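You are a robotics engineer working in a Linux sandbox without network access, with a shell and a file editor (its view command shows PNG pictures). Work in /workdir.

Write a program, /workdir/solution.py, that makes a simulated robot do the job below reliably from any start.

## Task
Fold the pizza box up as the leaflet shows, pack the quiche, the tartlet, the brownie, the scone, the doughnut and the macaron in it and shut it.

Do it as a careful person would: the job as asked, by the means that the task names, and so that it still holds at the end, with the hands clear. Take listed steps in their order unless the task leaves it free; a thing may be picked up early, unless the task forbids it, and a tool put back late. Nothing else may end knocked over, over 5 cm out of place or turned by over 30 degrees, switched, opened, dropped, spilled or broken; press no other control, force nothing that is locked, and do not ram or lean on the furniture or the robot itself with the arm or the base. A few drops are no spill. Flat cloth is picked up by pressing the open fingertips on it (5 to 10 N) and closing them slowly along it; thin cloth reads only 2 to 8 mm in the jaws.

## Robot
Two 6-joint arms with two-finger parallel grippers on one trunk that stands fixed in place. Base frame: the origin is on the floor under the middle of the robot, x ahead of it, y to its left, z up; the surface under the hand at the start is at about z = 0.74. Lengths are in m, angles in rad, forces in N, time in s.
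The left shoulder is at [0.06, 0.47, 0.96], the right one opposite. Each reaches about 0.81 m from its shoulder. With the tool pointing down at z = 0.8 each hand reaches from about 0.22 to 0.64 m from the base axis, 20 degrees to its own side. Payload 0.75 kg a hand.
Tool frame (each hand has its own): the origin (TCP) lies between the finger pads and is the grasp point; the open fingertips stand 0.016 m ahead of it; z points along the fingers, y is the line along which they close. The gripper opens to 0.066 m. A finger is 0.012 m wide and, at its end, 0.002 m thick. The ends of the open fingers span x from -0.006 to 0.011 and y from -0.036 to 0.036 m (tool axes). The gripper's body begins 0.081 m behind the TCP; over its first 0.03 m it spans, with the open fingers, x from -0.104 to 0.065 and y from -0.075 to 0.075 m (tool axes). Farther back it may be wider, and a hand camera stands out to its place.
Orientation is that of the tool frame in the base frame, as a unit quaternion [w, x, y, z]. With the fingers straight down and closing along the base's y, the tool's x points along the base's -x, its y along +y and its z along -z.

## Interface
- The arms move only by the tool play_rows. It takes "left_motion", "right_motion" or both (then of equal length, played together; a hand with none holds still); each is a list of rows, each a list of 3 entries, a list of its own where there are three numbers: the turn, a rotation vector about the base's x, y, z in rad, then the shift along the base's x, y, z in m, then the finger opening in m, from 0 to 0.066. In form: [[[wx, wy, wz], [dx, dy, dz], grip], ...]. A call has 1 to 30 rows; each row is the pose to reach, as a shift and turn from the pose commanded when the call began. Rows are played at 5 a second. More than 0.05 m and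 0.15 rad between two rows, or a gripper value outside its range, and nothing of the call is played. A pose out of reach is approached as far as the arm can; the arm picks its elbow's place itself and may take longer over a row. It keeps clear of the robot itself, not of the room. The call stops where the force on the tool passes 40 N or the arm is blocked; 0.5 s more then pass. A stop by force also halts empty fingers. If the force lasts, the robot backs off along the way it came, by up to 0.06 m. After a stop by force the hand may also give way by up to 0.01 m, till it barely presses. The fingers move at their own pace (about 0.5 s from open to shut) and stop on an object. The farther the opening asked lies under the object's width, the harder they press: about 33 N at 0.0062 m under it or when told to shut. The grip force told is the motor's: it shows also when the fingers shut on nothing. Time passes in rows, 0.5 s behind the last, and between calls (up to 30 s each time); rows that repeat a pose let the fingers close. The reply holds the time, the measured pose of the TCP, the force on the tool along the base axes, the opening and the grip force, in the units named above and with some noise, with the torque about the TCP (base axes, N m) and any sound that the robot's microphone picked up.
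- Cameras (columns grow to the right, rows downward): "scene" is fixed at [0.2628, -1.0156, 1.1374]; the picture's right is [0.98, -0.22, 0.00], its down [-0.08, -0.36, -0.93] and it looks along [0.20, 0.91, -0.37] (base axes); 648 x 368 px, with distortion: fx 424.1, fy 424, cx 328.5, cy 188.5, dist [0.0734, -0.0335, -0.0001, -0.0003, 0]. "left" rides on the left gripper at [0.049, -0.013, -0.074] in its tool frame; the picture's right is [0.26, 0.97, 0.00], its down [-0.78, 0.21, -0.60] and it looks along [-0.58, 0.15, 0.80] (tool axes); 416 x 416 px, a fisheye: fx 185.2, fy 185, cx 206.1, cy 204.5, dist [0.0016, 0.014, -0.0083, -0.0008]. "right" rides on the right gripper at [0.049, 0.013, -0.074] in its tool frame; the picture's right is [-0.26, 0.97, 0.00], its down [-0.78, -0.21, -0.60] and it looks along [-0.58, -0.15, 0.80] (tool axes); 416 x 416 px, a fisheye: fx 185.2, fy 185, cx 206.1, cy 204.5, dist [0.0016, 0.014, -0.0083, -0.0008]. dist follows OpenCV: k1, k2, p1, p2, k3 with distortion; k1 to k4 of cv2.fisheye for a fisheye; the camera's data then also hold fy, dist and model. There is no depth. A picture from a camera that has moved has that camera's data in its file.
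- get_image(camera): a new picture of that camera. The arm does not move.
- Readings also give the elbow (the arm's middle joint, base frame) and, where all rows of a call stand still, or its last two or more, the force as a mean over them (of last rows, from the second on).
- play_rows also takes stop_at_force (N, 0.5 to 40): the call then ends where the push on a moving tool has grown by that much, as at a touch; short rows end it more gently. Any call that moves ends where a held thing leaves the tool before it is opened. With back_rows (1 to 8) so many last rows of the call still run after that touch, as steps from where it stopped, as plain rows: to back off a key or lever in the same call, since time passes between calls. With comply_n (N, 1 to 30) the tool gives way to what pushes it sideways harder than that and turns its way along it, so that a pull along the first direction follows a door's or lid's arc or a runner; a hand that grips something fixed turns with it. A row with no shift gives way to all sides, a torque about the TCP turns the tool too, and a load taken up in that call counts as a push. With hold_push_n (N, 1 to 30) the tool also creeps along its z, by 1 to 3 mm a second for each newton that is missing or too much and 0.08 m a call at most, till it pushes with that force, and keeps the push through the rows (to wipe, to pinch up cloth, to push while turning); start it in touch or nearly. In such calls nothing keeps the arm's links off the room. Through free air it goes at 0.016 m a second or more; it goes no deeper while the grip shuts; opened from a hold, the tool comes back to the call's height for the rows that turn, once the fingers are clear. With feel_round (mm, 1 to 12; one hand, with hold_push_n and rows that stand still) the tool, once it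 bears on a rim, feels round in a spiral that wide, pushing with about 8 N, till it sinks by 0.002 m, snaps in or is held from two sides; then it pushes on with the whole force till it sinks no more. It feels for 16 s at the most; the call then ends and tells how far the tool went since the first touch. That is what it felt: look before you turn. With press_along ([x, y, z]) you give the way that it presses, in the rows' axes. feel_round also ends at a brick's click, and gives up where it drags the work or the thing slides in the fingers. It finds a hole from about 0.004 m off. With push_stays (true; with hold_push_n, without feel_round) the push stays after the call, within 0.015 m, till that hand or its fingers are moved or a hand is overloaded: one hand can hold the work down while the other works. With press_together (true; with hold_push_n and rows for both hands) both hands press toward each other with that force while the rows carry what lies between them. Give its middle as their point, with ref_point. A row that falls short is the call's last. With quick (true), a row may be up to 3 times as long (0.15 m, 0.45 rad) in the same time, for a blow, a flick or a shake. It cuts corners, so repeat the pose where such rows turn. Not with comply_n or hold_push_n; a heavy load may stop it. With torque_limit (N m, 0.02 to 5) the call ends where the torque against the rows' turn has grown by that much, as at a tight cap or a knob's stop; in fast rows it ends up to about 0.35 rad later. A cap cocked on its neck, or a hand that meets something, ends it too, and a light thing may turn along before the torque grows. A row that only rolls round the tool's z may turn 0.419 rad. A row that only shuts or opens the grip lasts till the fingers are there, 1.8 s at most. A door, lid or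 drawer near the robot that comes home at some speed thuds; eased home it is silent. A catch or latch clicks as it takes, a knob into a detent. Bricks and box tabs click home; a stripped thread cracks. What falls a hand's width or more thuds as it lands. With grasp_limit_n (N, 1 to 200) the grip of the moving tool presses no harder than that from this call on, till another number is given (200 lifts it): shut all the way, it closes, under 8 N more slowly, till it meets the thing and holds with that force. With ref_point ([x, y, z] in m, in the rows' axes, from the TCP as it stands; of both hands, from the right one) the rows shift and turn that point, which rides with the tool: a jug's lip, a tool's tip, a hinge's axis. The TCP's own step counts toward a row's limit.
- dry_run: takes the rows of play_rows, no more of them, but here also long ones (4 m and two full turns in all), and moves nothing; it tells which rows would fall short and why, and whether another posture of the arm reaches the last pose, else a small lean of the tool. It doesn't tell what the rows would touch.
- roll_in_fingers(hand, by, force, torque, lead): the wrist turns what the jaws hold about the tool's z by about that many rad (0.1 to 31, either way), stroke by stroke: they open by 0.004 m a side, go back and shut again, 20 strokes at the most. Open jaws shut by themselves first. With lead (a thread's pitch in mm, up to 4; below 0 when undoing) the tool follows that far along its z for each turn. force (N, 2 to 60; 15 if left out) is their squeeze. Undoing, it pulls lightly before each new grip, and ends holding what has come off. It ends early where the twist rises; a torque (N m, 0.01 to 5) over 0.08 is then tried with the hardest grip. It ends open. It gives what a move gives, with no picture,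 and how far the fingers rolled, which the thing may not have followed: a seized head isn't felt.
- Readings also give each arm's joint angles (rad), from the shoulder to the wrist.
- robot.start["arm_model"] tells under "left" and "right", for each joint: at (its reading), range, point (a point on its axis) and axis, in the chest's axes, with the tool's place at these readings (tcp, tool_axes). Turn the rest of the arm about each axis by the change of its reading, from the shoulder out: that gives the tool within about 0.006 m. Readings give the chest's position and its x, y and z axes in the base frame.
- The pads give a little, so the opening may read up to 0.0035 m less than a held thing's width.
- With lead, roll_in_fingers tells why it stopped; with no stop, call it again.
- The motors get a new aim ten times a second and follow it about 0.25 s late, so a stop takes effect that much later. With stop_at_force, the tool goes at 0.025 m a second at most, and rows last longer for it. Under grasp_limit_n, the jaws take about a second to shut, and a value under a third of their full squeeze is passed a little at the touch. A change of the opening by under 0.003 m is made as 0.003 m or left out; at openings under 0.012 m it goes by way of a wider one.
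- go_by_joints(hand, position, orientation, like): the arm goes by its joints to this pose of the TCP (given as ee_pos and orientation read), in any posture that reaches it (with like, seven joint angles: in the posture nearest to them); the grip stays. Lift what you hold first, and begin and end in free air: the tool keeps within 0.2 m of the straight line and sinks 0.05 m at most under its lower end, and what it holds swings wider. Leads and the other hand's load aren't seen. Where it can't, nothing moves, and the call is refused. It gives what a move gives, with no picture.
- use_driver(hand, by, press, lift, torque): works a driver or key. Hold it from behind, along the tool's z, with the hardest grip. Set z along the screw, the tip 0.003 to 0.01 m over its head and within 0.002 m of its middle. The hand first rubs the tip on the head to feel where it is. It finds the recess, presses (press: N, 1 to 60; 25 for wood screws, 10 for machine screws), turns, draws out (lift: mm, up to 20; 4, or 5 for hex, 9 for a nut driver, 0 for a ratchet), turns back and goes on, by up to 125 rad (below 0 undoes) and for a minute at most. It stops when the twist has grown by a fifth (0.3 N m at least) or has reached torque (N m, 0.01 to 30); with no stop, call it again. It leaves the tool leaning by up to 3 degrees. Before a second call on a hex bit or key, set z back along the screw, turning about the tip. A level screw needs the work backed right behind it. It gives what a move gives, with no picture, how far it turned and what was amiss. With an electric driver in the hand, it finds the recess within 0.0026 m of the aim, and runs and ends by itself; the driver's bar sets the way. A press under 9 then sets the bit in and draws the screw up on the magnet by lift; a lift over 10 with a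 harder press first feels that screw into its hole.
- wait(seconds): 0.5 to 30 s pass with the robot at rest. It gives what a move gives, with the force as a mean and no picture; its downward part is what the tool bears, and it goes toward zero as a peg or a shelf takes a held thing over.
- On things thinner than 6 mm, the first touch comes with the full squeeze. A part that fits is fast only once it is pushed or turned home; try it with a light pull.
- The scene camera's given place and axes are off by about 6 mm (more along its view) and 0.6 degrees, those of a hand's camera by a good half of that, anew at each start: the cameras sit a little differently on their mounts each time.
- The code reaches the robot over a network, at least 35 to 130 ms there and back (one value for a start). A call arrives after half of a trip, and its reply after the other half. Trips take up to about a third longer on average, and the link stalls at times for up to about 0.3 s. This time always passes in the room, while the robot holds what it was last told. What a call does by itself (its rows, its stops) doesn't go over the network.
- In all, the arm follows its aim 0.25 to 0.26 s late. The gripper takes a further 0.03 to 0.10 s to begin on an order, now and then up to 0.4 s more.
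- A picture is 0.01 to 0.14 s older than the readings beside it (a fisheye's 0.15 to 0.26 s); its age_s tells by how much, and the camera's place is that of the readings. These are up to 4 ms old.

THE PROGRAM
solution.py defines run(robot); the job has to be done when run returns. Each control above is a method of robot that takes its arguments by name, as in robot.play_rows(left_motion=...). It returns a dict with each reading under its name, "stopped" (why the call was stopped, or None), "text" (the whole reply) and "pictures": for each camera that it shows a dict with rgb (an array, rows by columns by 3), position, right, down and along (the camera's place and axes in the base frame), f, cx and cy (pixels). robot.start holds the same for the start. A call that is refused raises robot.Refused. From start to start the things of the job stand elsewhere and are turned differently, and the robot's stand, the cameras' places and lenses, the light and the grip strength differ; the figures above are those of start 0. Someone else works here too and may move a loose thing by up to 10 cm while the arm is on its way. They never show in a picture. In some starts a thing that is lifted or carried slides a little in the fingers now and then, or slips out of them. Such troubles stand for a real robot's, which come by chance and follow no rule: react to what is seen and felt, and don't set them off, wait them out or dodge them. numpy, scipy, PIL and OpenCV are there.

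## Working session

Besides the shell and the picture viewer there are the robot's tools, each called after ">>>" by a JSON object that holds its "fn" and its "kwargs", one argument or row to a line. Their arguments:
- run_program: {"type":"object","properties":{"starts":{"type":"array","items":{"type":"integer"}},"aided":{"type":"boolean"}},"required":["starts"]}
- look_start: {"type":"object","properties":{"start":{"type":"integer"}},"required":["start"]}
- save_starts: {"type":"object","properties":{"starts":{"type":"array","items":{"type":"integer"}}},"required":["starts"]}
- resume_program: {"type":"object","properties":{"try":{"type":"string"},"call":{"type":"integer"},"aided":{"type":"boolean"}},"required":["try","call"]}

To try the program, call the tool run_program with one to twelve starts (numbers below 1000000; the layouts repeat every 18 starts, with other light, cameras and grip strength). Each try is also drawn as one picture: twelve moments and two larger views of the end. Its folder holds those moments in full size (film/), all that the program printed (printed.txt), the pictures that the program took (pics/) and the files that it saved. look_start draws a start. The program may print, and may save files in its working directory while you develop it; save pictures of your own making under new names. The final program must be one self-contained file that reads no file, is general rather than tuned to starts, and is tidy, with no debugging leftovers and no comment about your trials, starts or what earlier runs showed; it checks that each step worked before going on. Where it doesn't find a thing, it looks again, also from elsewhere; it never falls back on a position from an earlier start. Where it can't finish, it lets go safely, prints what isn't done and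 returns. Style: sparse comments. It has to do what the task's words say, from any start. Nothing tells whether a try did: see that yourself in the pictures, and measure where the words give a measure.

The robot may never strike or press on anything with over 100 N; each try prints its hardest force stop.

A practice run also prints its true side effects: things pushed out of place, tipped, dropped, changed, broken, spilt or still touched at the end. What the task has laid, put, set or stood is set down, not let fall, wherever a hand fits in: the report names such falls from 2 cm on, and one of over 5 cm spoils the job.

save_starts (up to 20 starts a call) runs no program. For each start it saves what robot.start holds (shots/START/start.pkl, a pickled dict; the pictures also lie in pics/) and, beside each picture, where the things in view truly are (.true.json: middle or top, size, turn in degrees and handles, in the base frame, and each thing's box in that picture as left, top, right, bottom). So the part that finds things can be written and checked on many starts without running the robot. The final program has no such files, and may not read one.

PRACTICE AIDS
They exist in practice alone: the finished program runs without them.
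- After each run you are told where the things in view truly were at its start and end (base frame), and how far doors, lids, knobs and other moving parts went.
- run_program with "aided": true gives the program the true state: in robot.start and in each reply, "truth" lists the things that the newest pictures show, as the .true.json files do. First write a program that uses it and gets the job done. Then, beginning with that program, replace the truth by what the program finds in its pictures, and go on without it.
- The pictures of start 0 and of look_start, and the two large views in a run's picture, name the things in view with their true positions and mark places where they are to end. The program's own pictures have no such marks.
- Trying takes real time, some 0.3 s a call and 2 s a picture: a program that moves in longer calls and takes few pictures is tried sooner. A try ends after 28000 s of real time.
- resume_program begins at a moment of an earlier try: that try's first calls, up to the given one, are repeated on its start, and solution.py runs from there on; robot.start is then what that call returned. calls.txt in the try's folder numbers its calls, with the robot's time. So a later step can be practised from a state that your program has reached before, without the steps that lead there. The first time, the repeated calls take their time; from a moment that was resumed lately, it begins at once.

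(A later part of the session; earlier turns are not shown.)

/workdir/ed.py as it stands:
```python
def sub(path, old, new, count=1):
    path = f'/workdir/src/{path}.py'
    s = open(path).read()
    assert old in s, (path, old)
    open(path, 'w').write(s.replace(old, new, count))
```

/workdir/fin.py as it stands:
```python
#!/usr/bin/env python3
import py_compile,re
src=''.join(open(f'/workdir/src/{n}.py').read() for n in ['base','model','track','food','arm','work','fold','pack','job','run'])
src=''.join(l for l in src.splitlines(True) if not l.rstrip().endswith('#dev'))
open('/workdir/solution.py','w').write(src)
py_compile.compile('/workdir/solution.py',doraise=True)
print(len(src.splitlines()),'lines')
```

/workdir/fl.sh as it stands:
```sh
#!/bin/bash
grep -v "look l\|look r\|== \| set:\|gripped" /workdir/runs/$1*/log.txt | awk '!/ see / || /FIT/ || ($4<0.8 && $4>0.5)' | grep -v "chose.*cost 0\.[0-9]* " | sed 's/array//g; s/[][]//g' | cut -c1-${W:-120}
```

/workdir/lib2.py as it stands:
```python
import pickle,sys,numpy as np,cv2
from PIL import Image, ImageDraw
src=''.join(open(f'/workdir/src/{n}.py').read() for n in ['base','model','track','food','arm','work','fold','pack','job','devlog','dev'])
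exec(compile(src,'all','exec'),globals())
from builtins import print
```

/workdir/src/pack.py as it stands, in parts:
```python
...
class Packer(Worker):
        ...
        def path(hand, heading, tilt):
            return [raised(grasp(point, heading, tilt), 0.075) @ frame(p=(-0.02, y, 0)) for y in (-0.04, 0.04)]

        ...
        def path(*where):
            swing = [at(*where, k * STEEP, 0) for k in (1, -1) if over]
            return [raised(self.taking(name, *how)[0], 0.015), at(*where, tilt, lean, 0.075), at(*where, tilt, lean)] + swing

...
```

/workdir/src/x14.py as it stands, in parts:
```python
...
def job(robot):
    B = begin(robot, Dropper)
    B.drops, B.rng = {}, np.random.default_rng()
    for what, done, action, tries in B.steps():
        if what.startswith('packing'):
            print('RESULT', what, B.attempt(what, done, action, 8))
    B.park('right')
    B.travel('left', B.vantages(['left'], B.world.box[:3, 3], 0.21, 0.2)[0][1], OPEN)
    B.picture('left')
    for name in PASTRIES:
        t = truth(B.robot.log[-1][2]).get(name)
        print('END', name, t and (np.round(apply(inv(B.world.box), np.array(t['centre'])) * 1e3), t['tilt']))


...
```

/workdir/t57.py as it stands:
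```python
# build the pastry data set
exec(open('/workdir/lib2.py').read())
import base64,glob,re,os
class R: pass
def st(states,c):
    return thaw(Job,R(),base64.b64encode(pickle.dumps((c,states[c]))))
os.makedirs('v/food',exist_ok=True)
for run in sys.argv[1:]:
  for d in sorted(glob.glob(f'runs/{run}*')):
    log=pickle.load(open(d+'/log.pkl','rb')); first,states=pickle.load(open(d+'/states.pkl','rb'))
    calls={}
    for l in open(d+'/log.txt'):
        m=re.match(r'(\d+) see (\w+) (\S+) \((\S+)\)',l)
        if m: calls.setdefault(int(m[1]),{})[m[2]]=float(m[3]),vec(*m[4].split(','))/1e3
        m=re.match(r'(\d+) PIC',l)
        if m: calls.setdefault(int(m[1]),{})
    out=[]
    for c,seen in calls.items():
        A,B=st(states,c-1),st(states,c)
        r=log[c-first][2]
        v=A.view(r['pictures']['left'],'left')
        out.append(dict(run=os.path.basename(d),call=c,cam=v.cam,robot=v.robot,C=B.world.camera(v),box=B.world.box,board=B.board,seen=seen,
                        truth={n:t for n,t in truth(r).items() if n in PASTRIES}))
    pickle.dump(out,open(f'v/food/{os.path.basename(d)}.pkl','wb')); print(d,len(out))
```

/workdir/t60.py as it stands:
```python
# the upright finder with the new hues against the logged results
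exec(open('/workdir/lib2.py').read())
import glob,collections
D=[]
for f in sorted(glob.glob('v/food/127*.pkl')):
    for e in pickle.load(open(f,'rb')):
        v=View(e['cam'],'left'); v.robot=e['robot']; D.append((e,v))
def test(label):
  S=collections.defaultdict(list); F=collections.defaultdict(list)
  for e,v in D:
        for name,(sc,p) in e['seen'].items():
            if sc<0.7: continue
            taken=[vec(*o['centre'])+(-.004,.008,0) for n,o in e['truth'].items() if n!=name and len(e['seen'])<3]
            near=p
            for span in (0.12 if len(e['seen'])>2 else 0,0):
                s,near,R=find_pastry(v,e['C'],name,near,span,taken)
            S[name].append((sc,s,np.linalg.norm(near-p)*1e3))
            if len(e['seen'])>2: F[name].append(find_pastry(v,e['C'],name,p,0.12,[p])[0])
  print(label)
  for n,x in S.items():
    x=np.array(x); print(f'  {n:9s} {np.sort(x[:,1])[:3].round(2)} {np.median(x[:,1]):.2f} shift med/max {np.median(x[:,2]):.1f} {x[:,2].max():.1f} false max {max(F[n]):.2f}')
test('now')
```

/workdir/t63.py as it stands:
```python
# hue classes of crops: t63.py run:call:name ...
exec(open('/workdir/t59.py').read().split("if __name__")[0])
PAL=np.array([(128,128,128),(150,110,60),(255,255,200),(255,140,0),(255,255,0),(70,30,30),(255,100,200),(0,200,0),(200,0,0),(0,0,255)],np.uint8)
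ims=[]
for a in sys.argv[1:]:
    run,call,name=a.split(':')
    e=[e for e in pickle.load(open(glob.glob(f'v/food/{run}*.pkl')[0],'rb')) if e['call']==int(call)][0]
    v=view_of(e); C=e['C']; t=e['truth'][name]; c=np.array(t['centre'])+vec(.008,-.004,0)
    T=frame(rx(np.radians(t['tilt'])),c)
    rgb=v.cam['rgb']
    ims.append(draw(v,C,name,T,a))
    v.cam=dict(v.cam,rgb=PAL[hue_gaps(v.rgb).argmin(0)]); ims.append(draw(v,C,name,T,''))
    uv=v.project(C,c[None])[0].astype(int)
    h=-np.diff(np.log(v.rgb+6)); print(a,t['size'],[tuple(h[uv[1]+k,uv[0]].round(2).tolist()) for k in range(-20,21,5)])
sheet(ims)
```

>>> {"fn": "resume_program", "kwargs": {
  "try": "127_start110",
  "call": 601,
  "aided": true
}}

```text
start 110: the program ran to its end; ended at 2016 s after 827 calls; force stops 0; side effects: bake brownie was dropped, not set down; brownie was let fall 5 cm into its place; picture: runs/137_start110/film.png
truly, at the start (base frame, m): pizza box middle [0.435, -0.269, 0.741], turned 176.0 degrees; quiche middle [0.49, 0.216, 0.759], turned -126.0 degrees; pizza box inside top [0.434, -0.27, 0.743], turned 176.0 degrees; tartlet middle [0.442, 0.15, 0.759], turned -126.0 degrees; brownie middle [0.557, 0.168, 0.76], turned -126.0 degrees; scone middle [0.509, 0.101, 0.763], turned -126.0 degrees; doughnut middle [0.623, 0.119, 0.761], turned -126.0 degrees; macaron middle [0.575, 0.053, 0.761], turned -126.0 degrees; pizza box right front ear middle [0.322, -0.133, 0.741], turned to -0.0 degrees (shut 90.0, open 0.0); pizza box front wall middle [0.443, -0.142, 0.741], turned to -0.0 degrees (shut 90.0, open 0.0); pizza box wall top middle [0.445, -0.114, 0.741], turned to -0.0 degrees (shut 90.0, open 0.0); pizza box right side middle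 [0.313, -0.26, 0.741], turned to 0.0 degrees (shut 90.0, open 0.0); pizza box inner wall middle [0.447, -0.086, 0.741], turned to 0.0 degrees (shut 90.0, open 0.0); pastry board middle [0.533, 0.134, 0.745], turned -126.0 degrees; pizza box left front ear middle [0.564, -0.15, 0.741], turned to -0.0 degrees (shut 90.0, open 0.0); pizza box right back ear middle [0.305, -0.386, 0.741], turned to 0.0 degrees (shut 90.0, open 0.0)
truly, at the end (base frame, m): pizza box middle [0.348, -0.067, 0.741], turned -180.0 degrees; quiche middle [0.385, -0.122, 0.752], turned -150.0 degrees; pizza box inside top [0.348, -0.069, 0.743], turned -180.0 degrees; tartlet middle [0.313, -0.129, 0.752], turned 59.0 degrees; brownie middle [0.444, 0.054, 0.763], turned -41.0 degrees; scone middle [0.432, 0.064, 0.799], turned -149.0 degrees; doughnut middle [0.382, -0.018, 0.754], turned 138.0 degrees; macaron middle [0.309, -0.009, 0.754], turned -126.0 degrees; pizza box wall top middle [0.348, 0.032, 0.792], turned to 80.3 degrees (shut 90.0, open 0.0); pizza box right front ear middle [0.28, 0.031, 0.767], turned to 89.6 degrees (shut 90.0, open 0.0); pizza box inner wall middle [0.348, 0.028, 0.768], turned to 98.8 degrees (shut 90.0, open 0.0); pizza box front wall middle [0.347, 0.035, 0.767], turned to 89.5 degrees (shut 90.0, open 0.0); pizza box right side middle [0.251, -0.068, 0.767], turned to 88.9 degrees (shut 90.0, open 0.0); pizza box right lid wing middle [0.259, -0.311, 0.793], turned to 91.8 degrees (shut 90.0, open 0.0); pizza box lid flap middle [0.351, -0.414, 0.813], turned to 55.5 degrees (shut 90.0, open 0.0); pizza box lid middle [0.35, -0.312, 0.773], turned to -0.4 degrees (shut 90.0, open 0.0)
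truly, parts that move: pizza box right front ear turns from 90 (shut) to 0 (open) degrees: -0 at the start, -0 to 89.6 on the way, 89.6 at the end; pizza box front wall turns from 90 (shut) to 0 (open) degrees: -0 at the start, -0 to 89.5 on the way, 89.5 at the end; pizza box wall top turns from 90 (shut) to 0 (open) degrees: -0 at the start, -0 to 80.3 on the way, 80.3 at the end; pizza box right side turns from 90 (shut) to 0 (open) degrees: 0 at the start, 0 to 88.9 on the way, 88.9 at the end; pizza box inner wall turns from 90 (shut) to 0 (open) degrees: 0 at the start, 0 to 99.1 on the way, 98.8 at the end; pizza box left front ear turns from 90 (shut) to 0 (open) degrees: -0 at the start, -0 to 89.6 on the way, 89.6 at the end; pizza box right back ear turns from 90 (shut) to 0 (open) degrees: 0 at the start, 0 to 87.5 on the way, 87.5 at the end; pizza box lid flap turns from 90 (shut) to 0 (open) degrees: 55.6 at the start, 55.5 to 55.6 on the way, 55.5 at the end
1428 calls, cpu 333
END brownie (array([ 87., 122.,  22.]), 90)
END scone (array([ 75., 132.,  58.]), 0)
END doughnut (array([26., 50., 13.]), 0)
END macaron (array([-47.,  58.,  13.]), 180)
```

```bash
cd /workdir && ./fl.sh 137 | head -120
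```

```text
packing the quiche: it has moved
  chose left 0.15 0.75 cost 1.09 strain 0.72
DROP quiche 12/20 ((445.,  74., 755.), 'tilt', 14, 'box', ( 76., 130.,  14.))
packing the quiche: it has slipped from the fingers
638 see quiche 0.84 (454,72,740) e(9,-2) z755 tilt14 FIT z750 tilt2 to148
  chose left 0.15 0.75 cost 1.11 strain 0.74
  chose left -1.09 0.75 cost 1.15 strain 0.46
641 see quiche 0.89 (453,68,740) e(8,-6) z755 tilt14 FIT z750 tilt2 to141
643 see quiche 0.92 (452,68,740) e(7,-6) z755 tilt14 FIT z750 tilt2 to137
RESULT packing the quiche True
FLIPPED tartlet ((421., 272., 749.), 'tilt', 180, 'box', ( 38., 335.,   8.))
702 see tartlet 0.67 (430,269,740) e(9,-3) z749 tilt180 FIT z750 tilt180 to67
708 see tartlet 0.85 (431,267,740) e(10,-5) z749 tilt180 FIT z750 tilt178 to-178
711 see tartlet 0.87 (431,269,740) e(10,-3) z749 tilt180 FIT z750 tilt178 to176
713 see tartlet 0.87 (430,270,740) e(9,-2) z749 tilt180 FIT z750 tilt178 to172
RIGHTED tartlet ((424., 272., 749.), 'tilt', 0, 'box', ( 40., 335.,   8.))
745 see tartlet 0.51 (433,269,740) e(9,-3) z749 tilt0
747 see tartlet 0.52 (432,270,740) e(8,-2) z749 tilt0
DROP tartlet 15/24 ((376.,  94., 749.), 'tilt', 0, 'box', (  0., 155.,   8.))
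packing the tartlet: it has slipped from the fingers
767 see tartlet 0.36 (385,92,740) e(9,-2) z749 tilt0 FIT z750 tilt1 to-27
770 see tartlet 0.49 (384,94,740) e(8,-0) z749 tilt0 FIT z750 tilt1 to-32
772 see tartlet 0.49 (383,92,740) e(7,-2) z749 tilt0 FIT z750 tilt1 to-36
RESULT packing the tartlet True
DROP brownie 11/18 ((455.,  60., 763.), 'tilt', 90, 'box', ( 83., 127.,  22.))
packing the brownie: it has slipped from the fingers
800 see brownie 0.71 (461,46,740) e(6,-14) z763 tilt90
806 see brownie 0.05 (459,57,754) e(4,-3) z763 tilt90 FIT z764 tilt89 to55
packing the brownie: it is not found
812 see brownie 0.62 (459,42,740) e(4,-18) z763 tilt90
815 see brownie 0.64 (485,52,740) e(30,-8) z763 tilt90
818 see brownie 0.59 (465,51,740) e(10,-9) z763 tilt90
827 see brownie 0.66 (471,43,740) e(16,-17) z763 tilt90
827 see brownie 0.23 (459,55,755) e(4,-5) z763 tilt90 FIT z766 tilt89 to59
packing the brownie: it is not found
833 see brownie 0.60 (457,44,740) e(2,-16) z763 tilt90
836 see brownie 0.62 (487,50,740) e(32,-10) z763 tilt90
839 see brownie 0.59 (469,51,740) e(14,-9) z763 tilt90
848 see brownie 0.54 (471,48,740) e(16,-12) z763 tilt90
848 see brownie 0.16 (460,55,756) e(5,-5) z763 tilt90 FIT z766 tilt88 to57
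packing the brownie: it is not found
854 see brownie 0.64 (460,43,740) e(5,-17) z763 tilt90
857 see brownie 0.64 (486,49,740) e(31,-11) z763 tilt90
860 see brownie 0.53 (467,51,740) e(12,-9) z763 tilt90
869 see brownie 0.60 (471,43,740) e(16,-17) z763 tilt90
869 see brownie 0.17 (460,56,756) e(5,-4) z763 tilt90 FIT z766 tilt89 to60
packing the brownie: it is not found
875 see brownie 0.66 (462,46,740) e(7,-14) z763 tilt90
878 see brownie 0.62 (486,50,740) e(31,-10) z763 tilt90
881 see brownie 0.55 (465,54,740) e(10,-6) z763 tilt90
890 see brownie 0.54 (468,42,740) e(13,-18) z763 tilt90
890 see brownie 0.26 (455,50,755) e(0,-10) z763 tilt90 FIT z766 tilt71 to-128
896 see brownie 0.08 (460,56,755) e(5,-4) z763 tilt90 FIT z765 tilt90 to56
packing the brownie: it is not found
902 see brownie 0.64 (458,42,740) e(3,-18) z763 tilt90
905 see brownie 0.70 (488,50,740) e(33,-10) z763 tilt90
917 see brownie 0.54 (468,39,740) e(13,-21) z763 tilt90
917 see brownie 0.15 (462,43,754) e(7,-17) z763 tilt90 FIT z765 tilt68 to-121
packing the brownie: it is not found
923 see brownie 0.52 (463,45,740) e(8,-15) z763 tilt90
926 see brownie 0.56 (487,50,740) e(32,-10) z763 tilt90
929 see brownie 0.59 (467,52,740) e(12,-8) z763 tilt90
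938 see brownie 0.64 (471,48,740) e(16,-12) z763 tilt90
938 see brownie 0.17 (459,54,756) e(4,-6) z763 tilt90 FIT z766 tilt90 to58
packing the brownie: it is not found
944 see brownie 0.65 (459,40,740) e(4,-20) z763 tilt90
947 see brownie 0.59 (488,50,740) e(33,-10) z763 tilt90
950 see brownie 0.53 (467,54,740) e(12,-6) z763 tilt90
959 see brownie 0.63 (470,43,740) e(15,-17) z763 tilt90
959 see brownie 0.22 (454,47,755) e(-1,-13) z763 tilt90 FIT z766 tilt68 to-121
packing the brownie: it is not found
RESULT packing the brownie False
DROP scone 9/16 ((457.,  63., 799.), 'tilt', 0, 'box', ( 84., 130.,  58.))
packing the scone: it has slipped from the fingers
994 see brownie -0.00 (230,69,750) e(-225,9) z763 tilt90 FIT z761 tilt90 to160
1000 see scone 0.70 (480,56,760) e(23,-7) z799 tilt0 FIT z773 tilt27 to91
1003 see scone 0.69 (476,16,760) e(19,-47) z799 tilt0 FIT z773 tilt27 to95
packing the scone: it has moved
  chose left -0.83 0.52 cost 1.17 strain 0.12
1012 see scone 0.80 (483,58,758) e(26,-5) z799 tilt0 FIT z771 tilt18 to115
1015 see scone 0.67 (474,18,758) e(17,-45) z799 tilt0 FIT z771 tilt18 to116
packing the scone: it has moved
  chose left -0.83 0.52 cost 1.12 strain 0.07
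1024 see scone 0.81 (484,59,756) e(27,-4) z799 tilt0 FIT z769 tilt17 to120
1027 see scone 0.61 (472,17,756) e(15,-46) z799 tilt0 FIT z769 tilt17 to122
packing the scone: it has moved
  chose left -0.83 0.52 cost 1.11 strain 0.06
1036 see scone 0.78 (484,58,758) e(27,-5) z799 tilt0 FIT z771 tilt18 to119
1039 see scone 0.70 (476,17,758) e(19,-46) z799 tilt0 FIT z771 tilt18 to122
packing the scone: it has moved
  chose left -0.83 0.52 cost 1.16 strain 0.11
1048 see scone 0.80 (481,58,758) e(24,-5) z799 tilt0 FIT z771 tilt18 to114
1051 see scone 0.71 (474,16,758) e(17,-47) z799 tilt0 FIT z771 tilt18 to115
packing the scone: it has moved
  chose left -0.83 0.52 cost 1.15 strain 0.10
1060 see scone 0.79 (482,58,758) e(25,-5) z799 tilt0 FIT z771 tilt19 to115
1063 see scone 0.69 (475,15,758) e(18,-48) z799 tilt0 FIT z771 tilt19 to116
packing the scone: it has moved
  chose left -0.83 0.52 cost 1.17 strain 0.12
1072 see scone 0.76 (482,58,756) e(25,-5) z799 tilt0 FIT z769 tilt19 to110
1075 see scone 0.71 (476,14,756) e(19,-49) z799 tilt0 FIT z769 tilt19 to111
packing the scone: it has moved
  chose left -0.83 0.52 cost 1.19 strain 0.14
1084 see scone 0.80 (481,60,758) e(24,-3) z799 tilt0 FIT z771 tilt13 to113
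RESULT packing the scone False
DROP doughnut 11/17 ((512.,  55., 761.), 'tilt', 0, 'box', (138., 127.,  20.))
packing the doughnut: it has slipped from the fingers
1119 see brownie -0.00 (230,68,753) e(-225,8) z763 tilt90 FIT z763 tilt90 to157
  chose left -0.74 0.6 cost 1.20 strain 0.00
1125 see doughnut 0.52 (521,54,750) e(9,-1) z761 tilt0 FIT z761 tilt4 to15
1128 see doughnut 0.50 (526,52,750) e(14,-3) z761 tilt0 FIT z761 tilt4 to11
1130 see doughnut 0.50 (527,52,750) e(15,-3) z761 tilt0 FIT z761 tilt4 to4
RESULT packing the doughnut True
DROP macaron 10/16 ((512.,  18., 751.), 'tilt', 180, 'box', (141.,  88.,  10.))
packing the macaron: it has slipped from the fingers
1175 see brownie -0.00 (513,263,753) e(58,203) z763 tilt90 FIT z764 tilt90 to-32
  chose left -0.79 0.68 cost 1.41 strain 0.06
1181 see macaron 0.66 (518,16,740) e(6,-2) z751 tilt180 FIT z751 tilt4 to129
  chose left -0.48 0.38 cost 1.47 strain 0.84
1184 see macaron 0.68 (516,15,740) e(4,-3) z751 tilt180 FIT z751 tilt4 to127
```

```bash
cd /workdir && python3 t57.py 137 && N=16 python3 t61.py 137 brownie
```

```text
runs/137_start110 177
brownie   16 share min/med/max -0.00 0.08 0.26 bad 9
```

View /workdir/v/a.png

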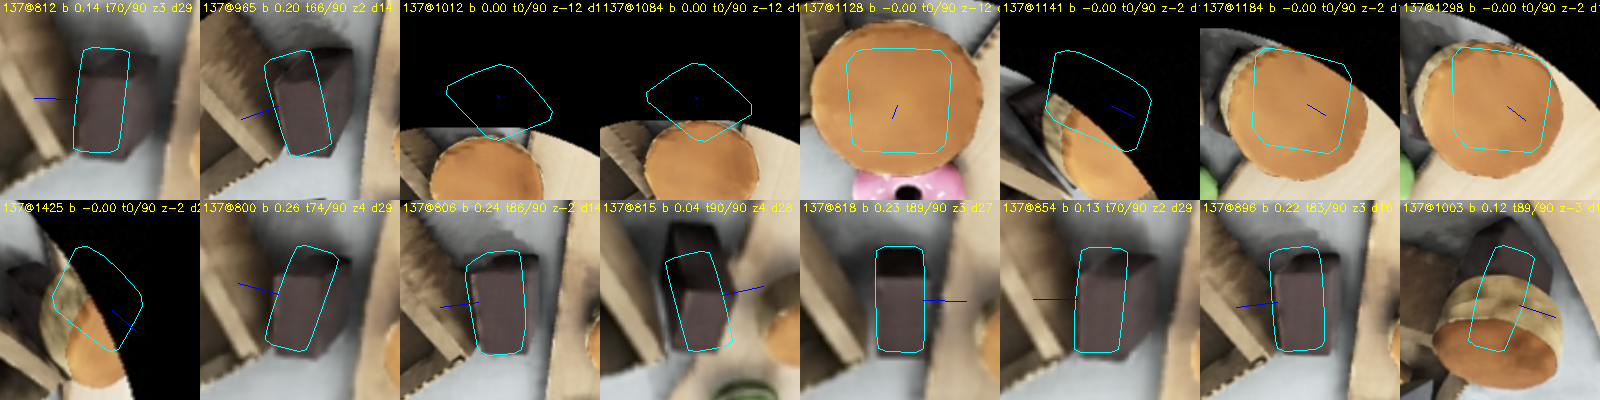

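```bash
cd /workdir && sed -i "s/tuple(h\[uv\[1\]+k,uv\[0\]\].round(2).tolist())/'%.2f %.2f %d'%(*h[uv[1]+k,uv[0]],v.bright[uv[1]+k,uv[0]])/" t63.py && python3 t63.py 137:806:brownie 137:818:brownie 137:896:brownie 133:1237:brownie 133:1016:brownie 136:1009:brownie 135:666:brownie; grep -n "bright\|self.rgb" src/track.py | head -20
```

```text
137:806:brownie [0.046, 0.04, 0.021] ['0.26 0.06 39', '0.25 0.06 50', '0.24 0.06 50', '0.24 0.05 50', '0.25 0.04 50', '0.22 0.05 50', '0.22 0.04 49', '0.22 0.03 49', '0.23 0.05 50']
137:818:brownie [0.046, 0.04, 0.021] ['0.01 0.02 62', '0.19 0.04 3', '0.29 0.12 9', '0.24 0.06 53', '0.25 0.05 48', '0.25 0.04 47', '0.23 0.06 47', '0.21 0.05 41', '0.00 0.01 137']
137:896:brownie [0.046, 0.04, 0.021] ['0.16 0.05 20', '0.25 0.05 48', '0.24 0.05 58', '0.24 0.04 57', '0.24 0.04 55', '0.23 0.05 56', '0.22 0.03 54', '0.22 0.03 53', '0.24 0.03 53']
133:1237:brownie [0.046, 0.04, 0.021] ['0.23 0.13 7', '0.27 0.18 6', '0.36 0.16 15', '0.29 0.08 20', '0.30 0.02 32', '0.30 0.04 30', '0.31 0.04 34', '0.31 0.04 33', '0.18 0.17 22']
133:1016:brownie [0.046, 0.04, 0.021] ['0.20 0.19 4', '0.26 0.09 5', '0.28 0.07 7', '0.34 0.07 9', '0.30 0.08 31', '0.30 0.00 28', '0.22 0.11 21', '0.20 0.22 24', '0.25 0.26 29']
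136:1009:brownie [0.046, 0.04, 0.021] ['0.35 0.14 25', '0.32 0.15 75', '0.32 0.16 75', '0.33 0.18 74', '0.35 0.20 71', '0.35 0.17 69', '0.35 0.15 65', '0.35 0.18 62', '0.37 0.17 64']
135:666:brownie [0.046, 0.04, 0.021] ['0.45 0.66 85', '0.40 0.56 92', '0.48 0.38 37', '0.36 0.18 44', '0.37 0.20 45', '0.32 0.14 51', '0.06 0.03 155', '0.00 0.00 173', '-0.00 0.00 191']
62:        self.rgb = rgb
63:        bright = rgb.mean(2)
64:        grey = (bright > 0.5 * np.percentile(bright, 90)) & (rgb.max(2) < 250)
67:        white = np.median(rgb[grey] / bright[grey, None], 0) if grey.sum() > 300 else np.ones(3)
68:        self.rgb = rgb = cv2.GaussianBlur(rgb / white.astype(np.float32), (0, 0), 0.7)
70:        self.bright = rgb.mean(2)
72:        self.robot = np.zeros(self.bright.shape, np.uint8)
89:            self.robot[(y > 0.62 * h) & (self.bright < 105) & (self.chroma < 0.075)] = 1
277:        bright = view.profile(view.bright, uv, n, t, steps)
279:        dip = (0.5 * (bright[:, :-16] + bright[:, 16:]) + np.minimum(bright[:, :-16], bright[:, 16:])) / 1.5
280:        dip = (dip * 0.75 - bright[:, 8:-8]) / (bright[:, 8:-8] + 20) * 4
426:        brown, bright = [view.profile(image, uv, n, t, steps) for image in (view.brown, view.bright)]
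428:        step = np.abs(np.log((bright[:, :-4] + 15) / (bright[:, 4:] + 15))).max(1)
448:        i, image = self.at[view.hand + 'mount'], view.bright + 1.5 * view.brown.clip(0)
```

```bash
cd /workdir && python3 - <<'EOF'
import sys; sys.path.insert(0,'/workdir')
from ed import sub
sub('food','(.3, .08)','(.32, .12), (.26, .05)')
EOF
python3 t60.py & N=16 python3 t61.py 13 brownie; wait;  python3 t65.py 127_start11[0-5]
```

```text
brownie   23 share min/med/max -0.00 0.49 0.75 bad 11
now
  quiche    [0.97 0.97 0.98] 0.99 shift med/max 1.1 3.2 false max 0.28
  tartlet   [0.77 0.84 0.87] 0.90 shift med/max 1.1 2.2 false max 0.17
  brownie   [0.83 0.86 0.87] 0.97 shift med/max 1.1 5.5 false max 0.36
  scone     [0.93 0.93 0.93] 0.99 shift med/max 1.1 5.5 false max 0.85
  doughnut  [0.77 0.8  0.86] 0.98 shift med/max 1.1 5.5 false max 0.27
  macaron   [0.94 0.97 0.98] 1.00 shift med/max 1.1 4.1 false max 0.41
quiche    11 [0.72 0.75 0.8 ] 0.89 shift 2.8 7.1 z 1.1 5.1 tilt 2 18 absent [0.   0.   0.02]
tartlet   10 [0.34 0.4  0.47] 0.53 shift 1.3 3.0 z 0.7 3.7 tilt 1 14 absent [-0. -0.  0.]
brownie   7 [0.75 0.75 0.77] 0.77 shift 4.0 6.8 z 10.4 14.4 tilt 41 84 absent [-0. -0. -0.]
scone     10 [0.64 0.71 0.75] 0.79 shift 0.9 4.5 z 1.5 4.9 tilt 7 24 absent [-0.  -0.   0.1]
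doughnut  10 [0.68 0.71 0.77] 0.86 shift 2.8 6.0 z 0.2 1.5 tilt 1 10 absent [-0.  0.  0.]
macaron   8 [0.61 0.65 0.69] 0.79 shift 0.9 2.5 z 0.5 2.0 tilt 2 13 absent [0. 0. 0.]
```

View /workdir/v/a.png

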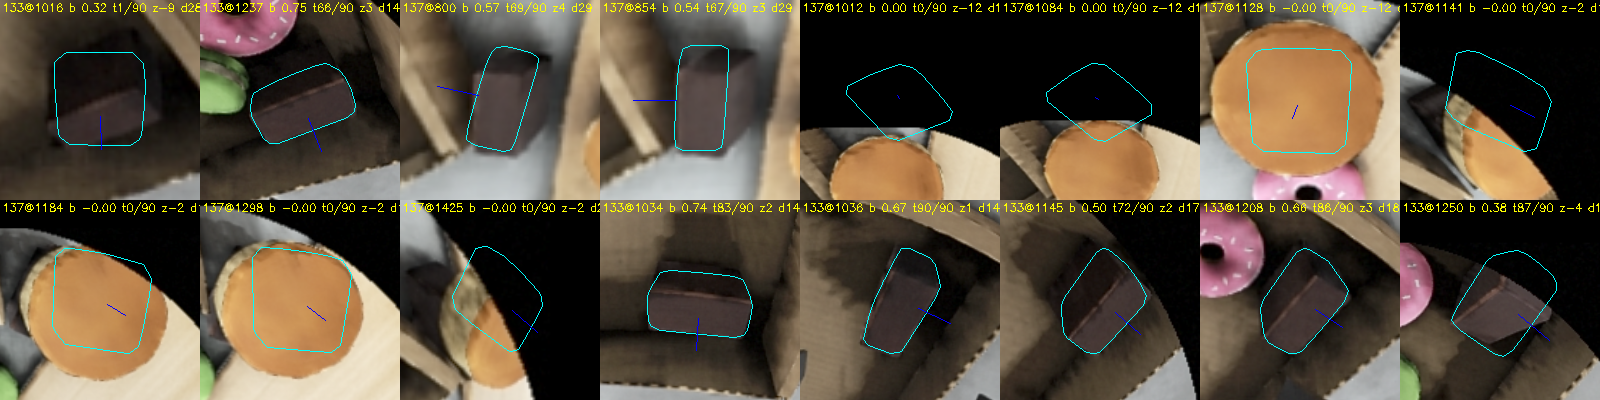

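```bash
cd /workdir && grep -n "DROP brownie" -B4 -A4 runs/137_start110/log.txt | cut -c1-120; sed -n '792,800p' runs/137_start110/calls.txt | cut -c1-80; sed -i "s/^FLIP, DROPS = .*/FLIP, DROPS = ('doughnut',), 1/" src/x14.py; sed -i "s/B.drops, B.rng = {}, np.random.default_rng()/B.drops, B.rng = {n: 9 for n in B.fallen}, np.random.default_rng()/" src/x14.py; ./mk.py x14 137_start110@797
```

```text
103-  chose left -0.55 0.45 cost 0.00 strain 0.00
104-784 see brownie 0.97 (559,162,750) e(9,-6) z760 tilt0
105-786 see brownie 0.97 (558,164,750) e(8,-4) z760 tilt0
106-791 gripped: l(0,-3,1) w41 g3 F(-1,0,0)
107:DROP brownie 11/18 (array([455.,  60., 763.]), 'tilt', 90, 'box', array([ 83., 127.,  22.]))
108-packing the brownie: it has slipped from the fingers
109-797 look l 0.96/272 e(8,-1,-1) [top~90 !] [inner~90 !]:
110-800 see scone 0.98 (507,98,750) e(5,-4) z763 tilt0
111-800 see doughnut 0.98 (617,113,750) e(1,-6) z761 tilt0
792 1189.7 s play_rows
793 1192.2 s play_rows
794 1192.3 s get_image
795 1194.4 s go_by_joints
796 1195.7 s play_rows
797 1195.7 s get_image
798 1198.2 s go_by_joints
799 1198.9 s play_rows
800 1199.0 s get_image
/workdir/runs/137_start110 797 ['clock']
```

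>>> {"fn": "resume_program", "kwargs": {
  "try": "137_start110",
  "call": 797,
  "aided": true
}}

```text
start 110: the program ran to its end; ended at 1433 s after 189 calls; force stops 0; side effects: none; picture: runs/138_start110/film.png
truly, at the start (base frame, m): pizza box middle [0.435, -0.269, 0.741], turned 176.0 degrees; quiche middle [0.49, 0.216, 0.759], turned -126.0 degrees; pizza box inside top [0.434, -0.27, 0.743], turned 176.0 degrees; tartlet middle [0.442, 0.15, 0.759], turned -126.0 degrees; brownie middle [0.557, 0.168, 0.76], turned -126.0 degrees; scone middle [0.509, 0.101, 0.763], turned -126.0 degrees; doughnut middle [0.623, 0.119, 0.761], turned -126.0 degrees; macaron middle [0.575, 0.053, 0.761], turned -126.0 degrees; pizza box right front ear middle [0.322, -0.133, 0.741], turned to -0.0 degrees (shut 90.0, open 0.0); pizza box front wall middle [0.443, -0.142, 0.741], turned to -0.0 degrees (shut 90.0, open 0.0); pizza box wall top middle [0.445, -0.114, 0.741], turned to -0.0 degrees (shut 90.0, open 0.0); pizza box right side middle [0.313, -0.26, 0.741], turned to 0.0 degrees (shut 90.0, open 0.0); pizza box inner wall middle [0.447, -0.086, 0.741], turned to 0.0 degrees (shut 90.0, open 0.0); pastry board middle [0.533, 0.134, 0.745], turned -126.0 degrees; pizza box left front ear middle [0.564, -0.15, 0.741], turned to -0.0 degrees (shut 90.0, open 0.0); pizza box right back ear middle [0.305, -0.386, 0.741], turned to 0.0 degrees (shut 90.0, open 0.0)
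truly, at the end (base frame, m): pizza box middle [0.361, -0.062, 0.741], turned 178.0 degrees; quiche middle [0.395, -0.119, 0.752], turned -153.0 degrees; pizza box inside top [0.361, -0.064, 0.743], turned 178.0 degrees; tartlet middle [0.322, -0.123, 0.752], turned 57.0 degrees; brownie middle [0.397, -0.068, 0.753], turned 87.0 degrees; scone middle [0.321, -0.063, 0.756], turned -130.0 degrees; doughnut middle [0.394, -0.016, 0.754], turned -160.0 degrees; macaron middle [0.323, -0.008, 0.754], turned -175.0 degrees; pizza box wall top middle [0.365, 0.036, 0.792], turned to 80.2 degrees (shut 90.0, open 0.0); pizza box right front ear middle [0.297, 0.038, 0.767], turned to 89.6 degrees (shut 90.0, open 0.0); pizza box inner wall middle [0.364, 0.032, 0.768], turned to 98.9 degrees (shut 90.0, open 0.0); pizza box front wall middle [0.365, 0.039, 0.767], turned to 89.5 degrees (shut 90.0, open 0.0); pizza box right side middle [0.264, -0.059, 0.767], turned to 88.9 degrees (shut 90.0, open 0.0); pizza box right lid wing middle [0.261, -0.302, 0.795], turned to 91.8 degrees (shut 90.0, open 0.0); pizza box left front ear middle [0.432, 0.033, 0.767], turned to 89.6 degrees (shut 90.0, open 0.0); pizza box lid flap middle [0.348, -0.408, 0.815], turned to 55.5 degrees (shut 90.0, open 0.0)
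truly, parts that move: pizza box right front ear turns from 90 (shut) to 0 (open) degrees: -0 at the start, -0 to 89.6 on the way, 89.6 at the end; pizza box front wall turns from 90 (shut) to 0 (open) degrees: -0 at the start, -0 to 89.5 on the way, 89.5 at the end; pizza box wall top turns from 90 (shut) to 0 (open) degrees: -0 at the start, -0 to 80.2 on the way, 80.2 at the end; pizza box right side turns from 90 (shut) to 0 (open) degrees: 0 at the start, 0 to 88.9 on the way, 88.9 at the end; pizza box inner wall turns from 90 (shut) to 0 (open) degrees: 0 at the start, 0 to 99.1 on the way, 98.9 at the end; pizza box left front ear turns from 90 (shut) to 0 (open) degrees: -0 at the start, -0 to 89.6 on the way, 89.6 at the end; pizza box right back ear turns from 90 (shut) to 0 (open) degrees: 0 at the start, 0 to 87.5 on the way, 87.5 at the end; pizza box lid flap turns from 90 (shut) to 0 (open) degrees: 55.6 at the start, 55.5 to 55.6 on the way, 55.5 at the end
986 calls, cpu 39
END brownie (array([30., -3., 12.]), 0)
END scone (array([-46.,  -2.,  15.]), 0)
END doughnut (array([24., 49., 13.]), 0)
END macaron (array([-47.,  53.,  13.]), 0)
```

```bash
cd /workdir && ./fl.sh 138 | head -90
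```

```text
RESULT packing the quiche True
RESULT packing the tartlet True
806 see brownie 0.47 (462,57,755) e(7,-3) z763 tilt90 FIT z766 tilt88 to-121
  chose left -1.4 0.0 cost 2.55 strain 0.87
809 see brownie 0.44 (463,48,755) e(8,-12) z763 tilt90 FIT z766 tilt88 to-127
811 see brownie 0.61 (466,56,755) e(11,-4) z763 tilt90 FIT z766 tilt88 to-127
packing the brownie: it has moved
820 see brownie 0.49 (461,54,756) e(6,-6) z763 tilt90 FIT z766 tilt87 to-122
  chose left -1.4 0.0 cost 2.54 strain 0.90
  chose left 0.43 0.27 0.74 -2.6 cost 1.02 strain 0.93
823 see brownie 0.41 (466,49,756) e(11,-11) z763 tilt90 FIT z766 tilt87 to-123
825 see brownie 0.46 (468,48,756) e(13,-12) z763 tilt90 FIT z766 tilt87 to-126
RIGHTED brownie ((425., 276., 750.), 'tilt', 0, 'box', ( 40., 340.,   9.))
839 see brownie 0.77 (434,272,740) e(9,-4) z750 tilt0 FIT z751 tilt1 to145
842 see brownie 0.67 (435,273,740) e(10,-3) z750 tilt0 FIT z751 tilt1 to146
844 see brownie 0.66 (435,276,740) e(10,-0) z750 tilt0 FIT z751 tilt1 to147
RESULT packing the brownie True
DROP scone 9/16 ((433.,  65., 753.), 'tilt', 0, 'box', ( 61., 131.,  12.))
packing the scone: it has slipped from the fingers
880 see scone 0.74 (442,61,740) e(9,-4) z753 tilt0 FIT z753 tilt2 to131
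883 see scone 0.84 (442,62,740) e(9,-3) z753 tilt0 FIT z753 tilt2 to126
885 see scone 0.81 (442,60,740) e(9,-5) z753 tilt0 FIT z753 tilt2 to121
RESULT packing the scone True
packing the doughnut: it has moved
DROP doughnut 8/17 ((584.,  97., 761.), 'tilt', 0, 'box', (208., 168.,  20.))
packing the doughnut: it has slipped from the fingers
  chose left -0.62 0.68 cost 1.46 strain 0.11
929 see doughnut 0.79 (589,94,750) e(5,-3) z761 tilt0 FIT z761 tilt2 to-0
932 see doughnut 0.85 (592,95,750) e(8,-2) z761 tilt0 FIT z761 tilt2 to-7
934 see doughnut 0.89 (592,92,750) e(8,-5) z761 tilt0 FIT z761 tilt2 to-12
RESULT packing the doughnut True
  chose left -0.69 0.45 cost 1.20 strain 0.79
DROP macaron 7/16 ((547.,  51., 761.), 'tilt', 0, 'box', (172., 120.,  20.))
packing the macaron: it has slipped from the fingers
  chose left -0.71 0.68 cost 1.43 strain 0.08
969 see macaron 0.71 (555,47,751) e(8,-4) z761 tilt0 FIT z762 tilt5 to134
972 see macaron 0.72 (554,50,751) e(7,-1) z761 tilt0 FIT z762 tilt5 to130
974 see macaron 0.72 (555,49,751) e(8,-2) z761 tilt0 FIT z762 tilt5 to127
RESULT packing the macaron True
END quiche (( 30., -54.,  11.), 0)
END tartlet ((-42., -62.,  11.), 0)
END brownie ((30., -3., 12.), 0)
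END scone ((-46.,  -2.,  15.), 0)
END doughnut ((24., 49., 13.), 0)
END macaron ((-47.,  53.,  13.), 0)
```

```bash
cd /workdir && ./fin.py && awk 'length>130{print NR": "length": "$0}' solution.py && python3 chk2.py && cat src/work.py
```

```text
2378 lines
764: 147:         'crust': [(.33, .55), (.25, .57), (.42, .47), (.45, .62)], 'yellow': [(.25, .8), (.24, .68)], 'dark': [(.39, .18), (.32, .12), (.26, .05)],
1921: 132:         lean, spots = slant - tilt, [self.under((x, y, 0)) for x in np.arange(0.35, 0.6, 0.04) for y in np.arange(0.07, 0.38, 0.05)]
unused arg taking hand 1835
unused arg path hand 1443
unused arg path hand 1800
unused arg setting hand 1886
unused arg at hand 1911
unused arg at hand 1999
unused arg path hand 2035
unused arg path hand 2093
unused arg path hand 2138
unused arg at hand 2207
unused arg at hand 2234
unused arg path hand 2264
unused arg odds flap 2335
[]


PARKED = {h: frame(aim(-EZ, -EX), (0.28, -s * 0.33, 0.98)) for h, s in SIGN.items()}
PITCHES = np.arange(-0.6, 0.61, 0.15)
CORNER = 0.0049 * EX
SPANS = 0, 0.05, 0.13


def leaning(hand, point, tilt, spin=0.0):
    """Tool axes that lean away from the shoulder, with the jaws level and the camera underneath."""
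    out = rz(spin) @ unit((point - SHOULDER[hand]) * [1, 1, 0])
    return aim(out * np.sin(tilt) - EZ * np.cos(tilt), -out)


def standing(R, point):
    """The tool pose that has the low edge of its fingertips at `point`."""
    return held(R, point, TIP - CORNER * np.clip(8 * R[2, 0], -1, 1))


def crowding(hand, busy, margin=0.04):
    """A penalty on a hand's pose for being near the poses `busy` of the other."""
    others = np.vstack([balls(OTHER[hand], T, OPEN) for T in busy])
    return lambda T: 30 * max(0, margin - gap(balls(hand, T, 0), others))


class Worker(Body):
    """Looking, choosing postures, holding and shifting the box, and trying again."""

    def __init__(self, robot):
        super().__init__(robot)
        self.unsure, self.food, self.placed, self.fallen = {}, {}, {}, set()
        self.board, self.slack, self.held = None, 1.0, None

    def calibrate(self, view):
        if view.hand != 'scene':
            self.world.arrive(view.hand, view.q)
            arm = self.arm[view.hand]
            if min(arm.width, arm.grip) > 0.03 and arm.squeeze < 2:
                self.world.see_fingers(view, arm.width)
        return view

    def study(self, view, spans=SPANS):
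        """Fit the box to a picture, also allowing that it has been moved; false if it isn't seen."""
        world = self.world
        self.calibrate(view)
        world.loosen()
        x, P = world.x, world.P
        best = 0.35, x, P, None
        tried = []  #dev
        for span in spans:
            world.x, world.P = x.copy(), P.copy()
            if span > 0.1:
                world.loosen(0.05, 0.2)
            score, settled = world.fit(view, self.unsure, span)
            tried.append((score, world.expected))  #dev
            score -= 1.5 * span + 0.01 * max(0, world.surprise(x, P) - 8)
            best = max(best, (score, world.x, world.P, settled), key=lambda k: k[0])
            if best[0] > 0.6:
                break
        _, world.x, world.P, settled = best
        if settled is not None and view.hand != 'scene':
            world.review(view, (*self.unsure, *WALL))
        looked(self, view, tried, settled)  #dev
        self.unsure = {n: guess for n, guess in self.unsure.items() if n not in (settled or ())}
        return settled is not None

    def look(self, hand):
        """Check that the box is where the move was planned for."""
        before, view = self.world.get('box'), self.picture(hand)
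        pinned = self.held or self.arm[OTHER[hand]].load.any()
        if not self.study(view, SPANS[:1] if pinned else SPANS):
            raise Trouble('the box is not seen')
        if np.abs((self.world.get('box') - before) * (1, 1, 0.12)).max() > 0.025:
            raise Trouble('the box has moved')
        return view

    def glance(self, hand):
        """See what a move has done to the box."""
        self.world.loosen(0.01, 0.04)
        if not self.study(self.picture(hand)):
            self.survey()

    def expect(self, name, angle, spread=0.3):
        self.unsure[name] = angle, spread
        self.world.set_angle(name, angle, 0.01)

    def vantages(self, hands, point, distance=0.15, lean=0.5):
        """Poses to look at a point from, the easiest first."""
        poses = [(h, held(leaning(h, point, tilt, spin), point, distance * EZ), abs(tilt - lean) + 0.3 * abs(spin))
                 for h, tilt, spin in product(hands, (0.2, 0.55, 0.9), (0, -0.8, 0.8))]
        rated = [(self.cost(h, [T], margin=0.04, tips=0) + bias, h, T) for h, T, bias in poses]
        return [(h, T) for cost, h, T in sorted(rated, key=lambda k: k[0]) if cost < 3]

    def survey(self):
        """Look at the box from one side after another, till the creases last worked on are known; tells which are not."""
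        frames, seen = self.world.frames(), False
        name = next(iter(self.unsure), 'base')
        point = apply(frames[name], vec(*np.mean(PANELS[name][3], 0), 0))
        for hand in HANDS:
            self.clear(hand)
        for k, (hand, T) in enumerate(self.vantages(HANDS, point)[:4]):
            self.park(OTHER[hand])
            self.travel(hand, T, OPEN)
            seen |= self.study(self.picture(hand))
            if seen and (k or not self.unsure):
                break
        if not seen:
            for hand in HANDS:
                self.park(hand)
            self.discover([self.picture(c) for c in ('scene', 'right', 'left')])
        unknown, self.unsure = self.unsure, {}
        if unknown: print('  unknown', list(unknown))  #dev
        return unknown

    def discover(self, views):
        """Find the box anywhere before the robot, and the board."""
        world = self.world
        world.forget(world.at['box'], (0.42, -0.18, 0), 0.1)
        world.forget(world.at['box'], world.locate(views, 0.24), (0.02, 0.02, 0.05))
        if sum(self.study(view, (0, 0.08)) for view in views) < 2:
            raise Trouble('the box is not found')
        self.board = find_board(world, views)
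        self.obstruct()

    def obstruct(self, *leave):
        """List what the hands have to keep off, besides the box."""
        self.food.update({name: (apply(self.world.box, point), np.eye(3)) for name, point in self.placed.items()})
        beyond_box = frame(ry(np.pi / 2), (0.6, -0.3, TABLE + 0.1)), np.array([(.1, -.25), (.1, .25), (-.1, .25), (-.1, -.25)])
        self.fixtures = [beyond_box, (self.board if self.food else raised(self.board, 0.026), BOARD)]
        self.fixtures += [(frame(R, p + PASTRIES[n][1] * (EZ / 2 + k * R[:, 2])), 0.027 * RING[:-1:3, :2])
                          for n, (p, R) in self.food.items() if n not in leave for k in (-0.2, 0.5)]

    def angle(self, *names):
        """The sum of these creases' angles, as seen."""
        if set(names) & set(self.unsure):
            self.survey()
        return sum(self.world.angles[n] for n in names)

    def attempt(self, what, done, action, tries):
        self.slack = 1.0
        for k in range(tries + 1):
            try:
                if done():
                    return True
                if k < tries:
                    tell(self, f'== {what}')  #dev
                    action()
            except (Trouble, ValueError, self.robot.Refused) as trouble:
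                print(f'{what}: {trouble}')
                self.recover()
        return False

    def recover(self):
        for _ in range(2):
            try:
                return self.survey()
            except (Trouble, ValueError, self.robot.Refused) as trouble:
                print(f'looking again: {trouble}')

    def clear(self, hand):
        """Let go and draw back, if the hand is down at the work."""
        arm = self.arm[hand]
        T = arm.pose
        if hand == 'right' and self.held:
            self.leave_side()
        elif T[2, 3] < TABLE + 0.07 or self.room(hand, [T], arm.width) < 0.005:
            with suppress(Trouble):
                wider = arm.width + 0.015 * (arm.grip > 0 or arm.width > 0.001)
                self.play(hand, [raised(T, 0.004)] * 6, [arm.grip] * 3 + [wider] * 3)
            with suppress(Trouble):
                self.play(hand, through([T, backed(T, 0.06), frame(p=(0, -0.02 * SIGN[hand], 0.03)) @ backed(T, 0.06)]))

    def park(self, hand):
        if np.linalg.norm(self.arm[hand].pose[:3, 3] - PARKED[hand][:3, 3]) > 0.04:
            self.travel(hand, PARKED[hand])

    def choose(self, options, path, bias, margin=0.004, **room):
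        """The option (a hand, and more) whose path is easiest and clearest."""
        rated = []
        for option in sorted(options, key=lambda k: bias(*k)):
            if rated and bias(*option) > min(rated)[0]:
                break
            poses = path(*option)
            rated.append((self.cost(option[0], poses, margin=margin, **room) + bias(*option), len(rated), option, poses))
        _, _, option, poses = min(rated)
        print('  chose', *[np.round(k, 2) if not isinstance(k, str) else k for k in option], f'cost {min(rated)[0]:.2f} strain {strain(option[0], poses):.2f}')  #dev
        if strain(option[0], poses) > 1.3:
            self.slack *= 0.5
            raise Trouble('out of reach')
        return option

    def bear_down(self, hand, T, force):
        self.play(hand, [T] * 4, loads=[wrench(T, -f * EZ) for f in np.linspace(2, force, 4)])
        arm = self.arm[hand]
        higher = apply(arm.pose, TIP)[2] - apply(T, TIP)[2]
        if abs(higher) > 0.003: print(f'  touch {higher * 1e3:.0f}')  #dev
        if higher < -0.012:
            raise Trouble('nothing is under the fingertips')
        if higher < -0.002:
            self.play(hand, [raised(T, max(higher, -0.008))] * 2, loads=wrench(T, -force * EZ))

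    def lift_off(self, hand, height=0.08):
        T = self.arm[hand].goal
        self.play(hand, [raised(T, 0.002)] + line(T, raised(T, height)), free=True)

    def pin(self, hand, spots, busy):
        """Hold the box down with a fingertip, away from the poses `busy` of the other hand."""
        def path(hand, spot, tilt):
            point = apply(self.world.box, (*spot, 0.001))
            T = standing(leaning(hand, point, tilt), point)
            return [raised(T, 0.06), raised(T, 0.006), T]

        crowded = crowding(hand, busy)
        how = self.choose(product([hand], spots, np.arange(0, 0.81, 0.1)), path,
                          lambda *k: abs(k[2] - 0.3) + crowded(path(*k)[2]), width=0)
        self.travel(hand, path(*how)[0], 0.0)
        self.look(hand)
        self.move(hand, path(*how)[1], exact=0.002)
        self.bear_down(hand, path(*how)[2], 15)
        tell(self, 'pinned', hand)  #dev

    def board_edge(self, x, lane):
        """The board's least y within `lane` of x."""
        corners = apply(self.board, np.c_[BOARD, np.zeros(4)])
        rim = np.vstack([np.linspace(a, b, 20) for a, b in zip(corners, np.roll(corners, 1, 0))])
        return rim[np.abs(rim[:, 0] - x) < lane, 1].min(initial=1.0)

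    def put(self, near, far, y, room, heading=0.0):
        """See that the box is between two x, and at y but `room` short of the board; tells how often it was moved.

        Once it has a wall to be held by, it is also turned to `heading`.
        """
        for moves in range(3):
            x0, y0, yaw = self.world.get('box')
            walls = [n for n in SIDES if self.angle(n) > 1.15]
            x, turn = np.clip(x0, near + 0.005, far - 0.005), heading if walls else yaw
            y1 = min(y, self.board_edge(x, (0.115 if len(walls) == 2 else 0.16) + 0.1 * abs(turn)) - room - 0.04 * abs(turn))
            if (np.abs([x0 - x, y0 - y1 - 0.002, yaw - turn]) < self.slack * vec(0.012, 0.017, 0.1)).all():
                return moves
            stops = [(x0, min(y0, y1), yaw), (x, min(y0, y1), turn), (x, y1, turn)]
            boxes = [frame(rz(a), (x, y, TABLE + CARD / 2)) for x, y, a in stops]
            self.park('left')
            self.pull(walls, boxes) if walls else self.drag(boxes)
            self.world.forget(self.world.at['box'], stops[-1], (0.02, 0.02, 0.1))
            tell(self, f'put at {np.round(stops[-1], 3)}', 'right')  #dev
            self.glance('right')
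        return 3

    def drag(self, boxes):
        """Slide the flat blank through these poses under a fingertip."""
        self.pin('right', [(np.clip(0.36 - boxes[0][0, 3], -0.02, 0.04), 0)], [PARKED['left']])
        hold = inv(self.world.box) @ self.arm['right'].goal
        poses = through([box @ hold for box in [self.world.box] + boxes], 0.012)
        self.play('right', poses, loads=[wrench(T, -12 * EZ) for T in poses])
        self.lift_off('right')

    def pull(self, walls, boxes):
        """Slide the box through these poses by one of its side walls."""
        self.play('right', through(self.take_side(walls, boxes), 0.01, 0.04), free=True)
        self.leave_side()

    def take_side(self, walls, boxes, spots=(0,), busy=(PARKED['left'],)):
        """Grip a side wall from above; tells the tool's poses for the box as it lies and as in `boxes`."""
        def path(hand, wall, v, c, pitch):
            first, hold = [held(rx(pitch) @ aim(-EZ, c * EY), vec(u if wall == 'side+' else -u, v, 0.028))
                           for u in (0.0965 + 0.04 * np.cos(self.world.angles[wall]), 0.0965)]
            return [raised(self.world.box @ first, 0.05)] + [box @ hold for box in [self.world.box] + boxes]

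        crowded = crowding('right', busy, 0.022)
        how = self.choose(product(['right'], walls, spots, (-1, 1), PITCHES), path,
                          lambda *k: 1.5 * abs(k[4]) + 5 * abs(k[2]) + crowded(path(*k)[1]), margin=-1)
        self.travel('right', path(*how)[0], 0.04)
        self.look('right')
        poses = path(*how)[1:]
        self.play('right', [raised(path(*how)[0], -0.02), poses[0]], free=True)
        self.play('right', poses[:1] * 3, 0.0, grasp_limit_n=20)
        self.held = how[1], self.world.angles[how[1]]
        self.world.set_angle(how[1], 1.56, 0.02)
        self.world.loosen(0.004)
        return poses

    def leave_side(self):
        T, (wall, angle), self.held = self.arm['right'].goal, self.held, None
        self.world.set_angle(wall, angle, 0.05)
        self.play('right', [T] * 3 + line(T, raised(T, 0.07)), 0.04)
```

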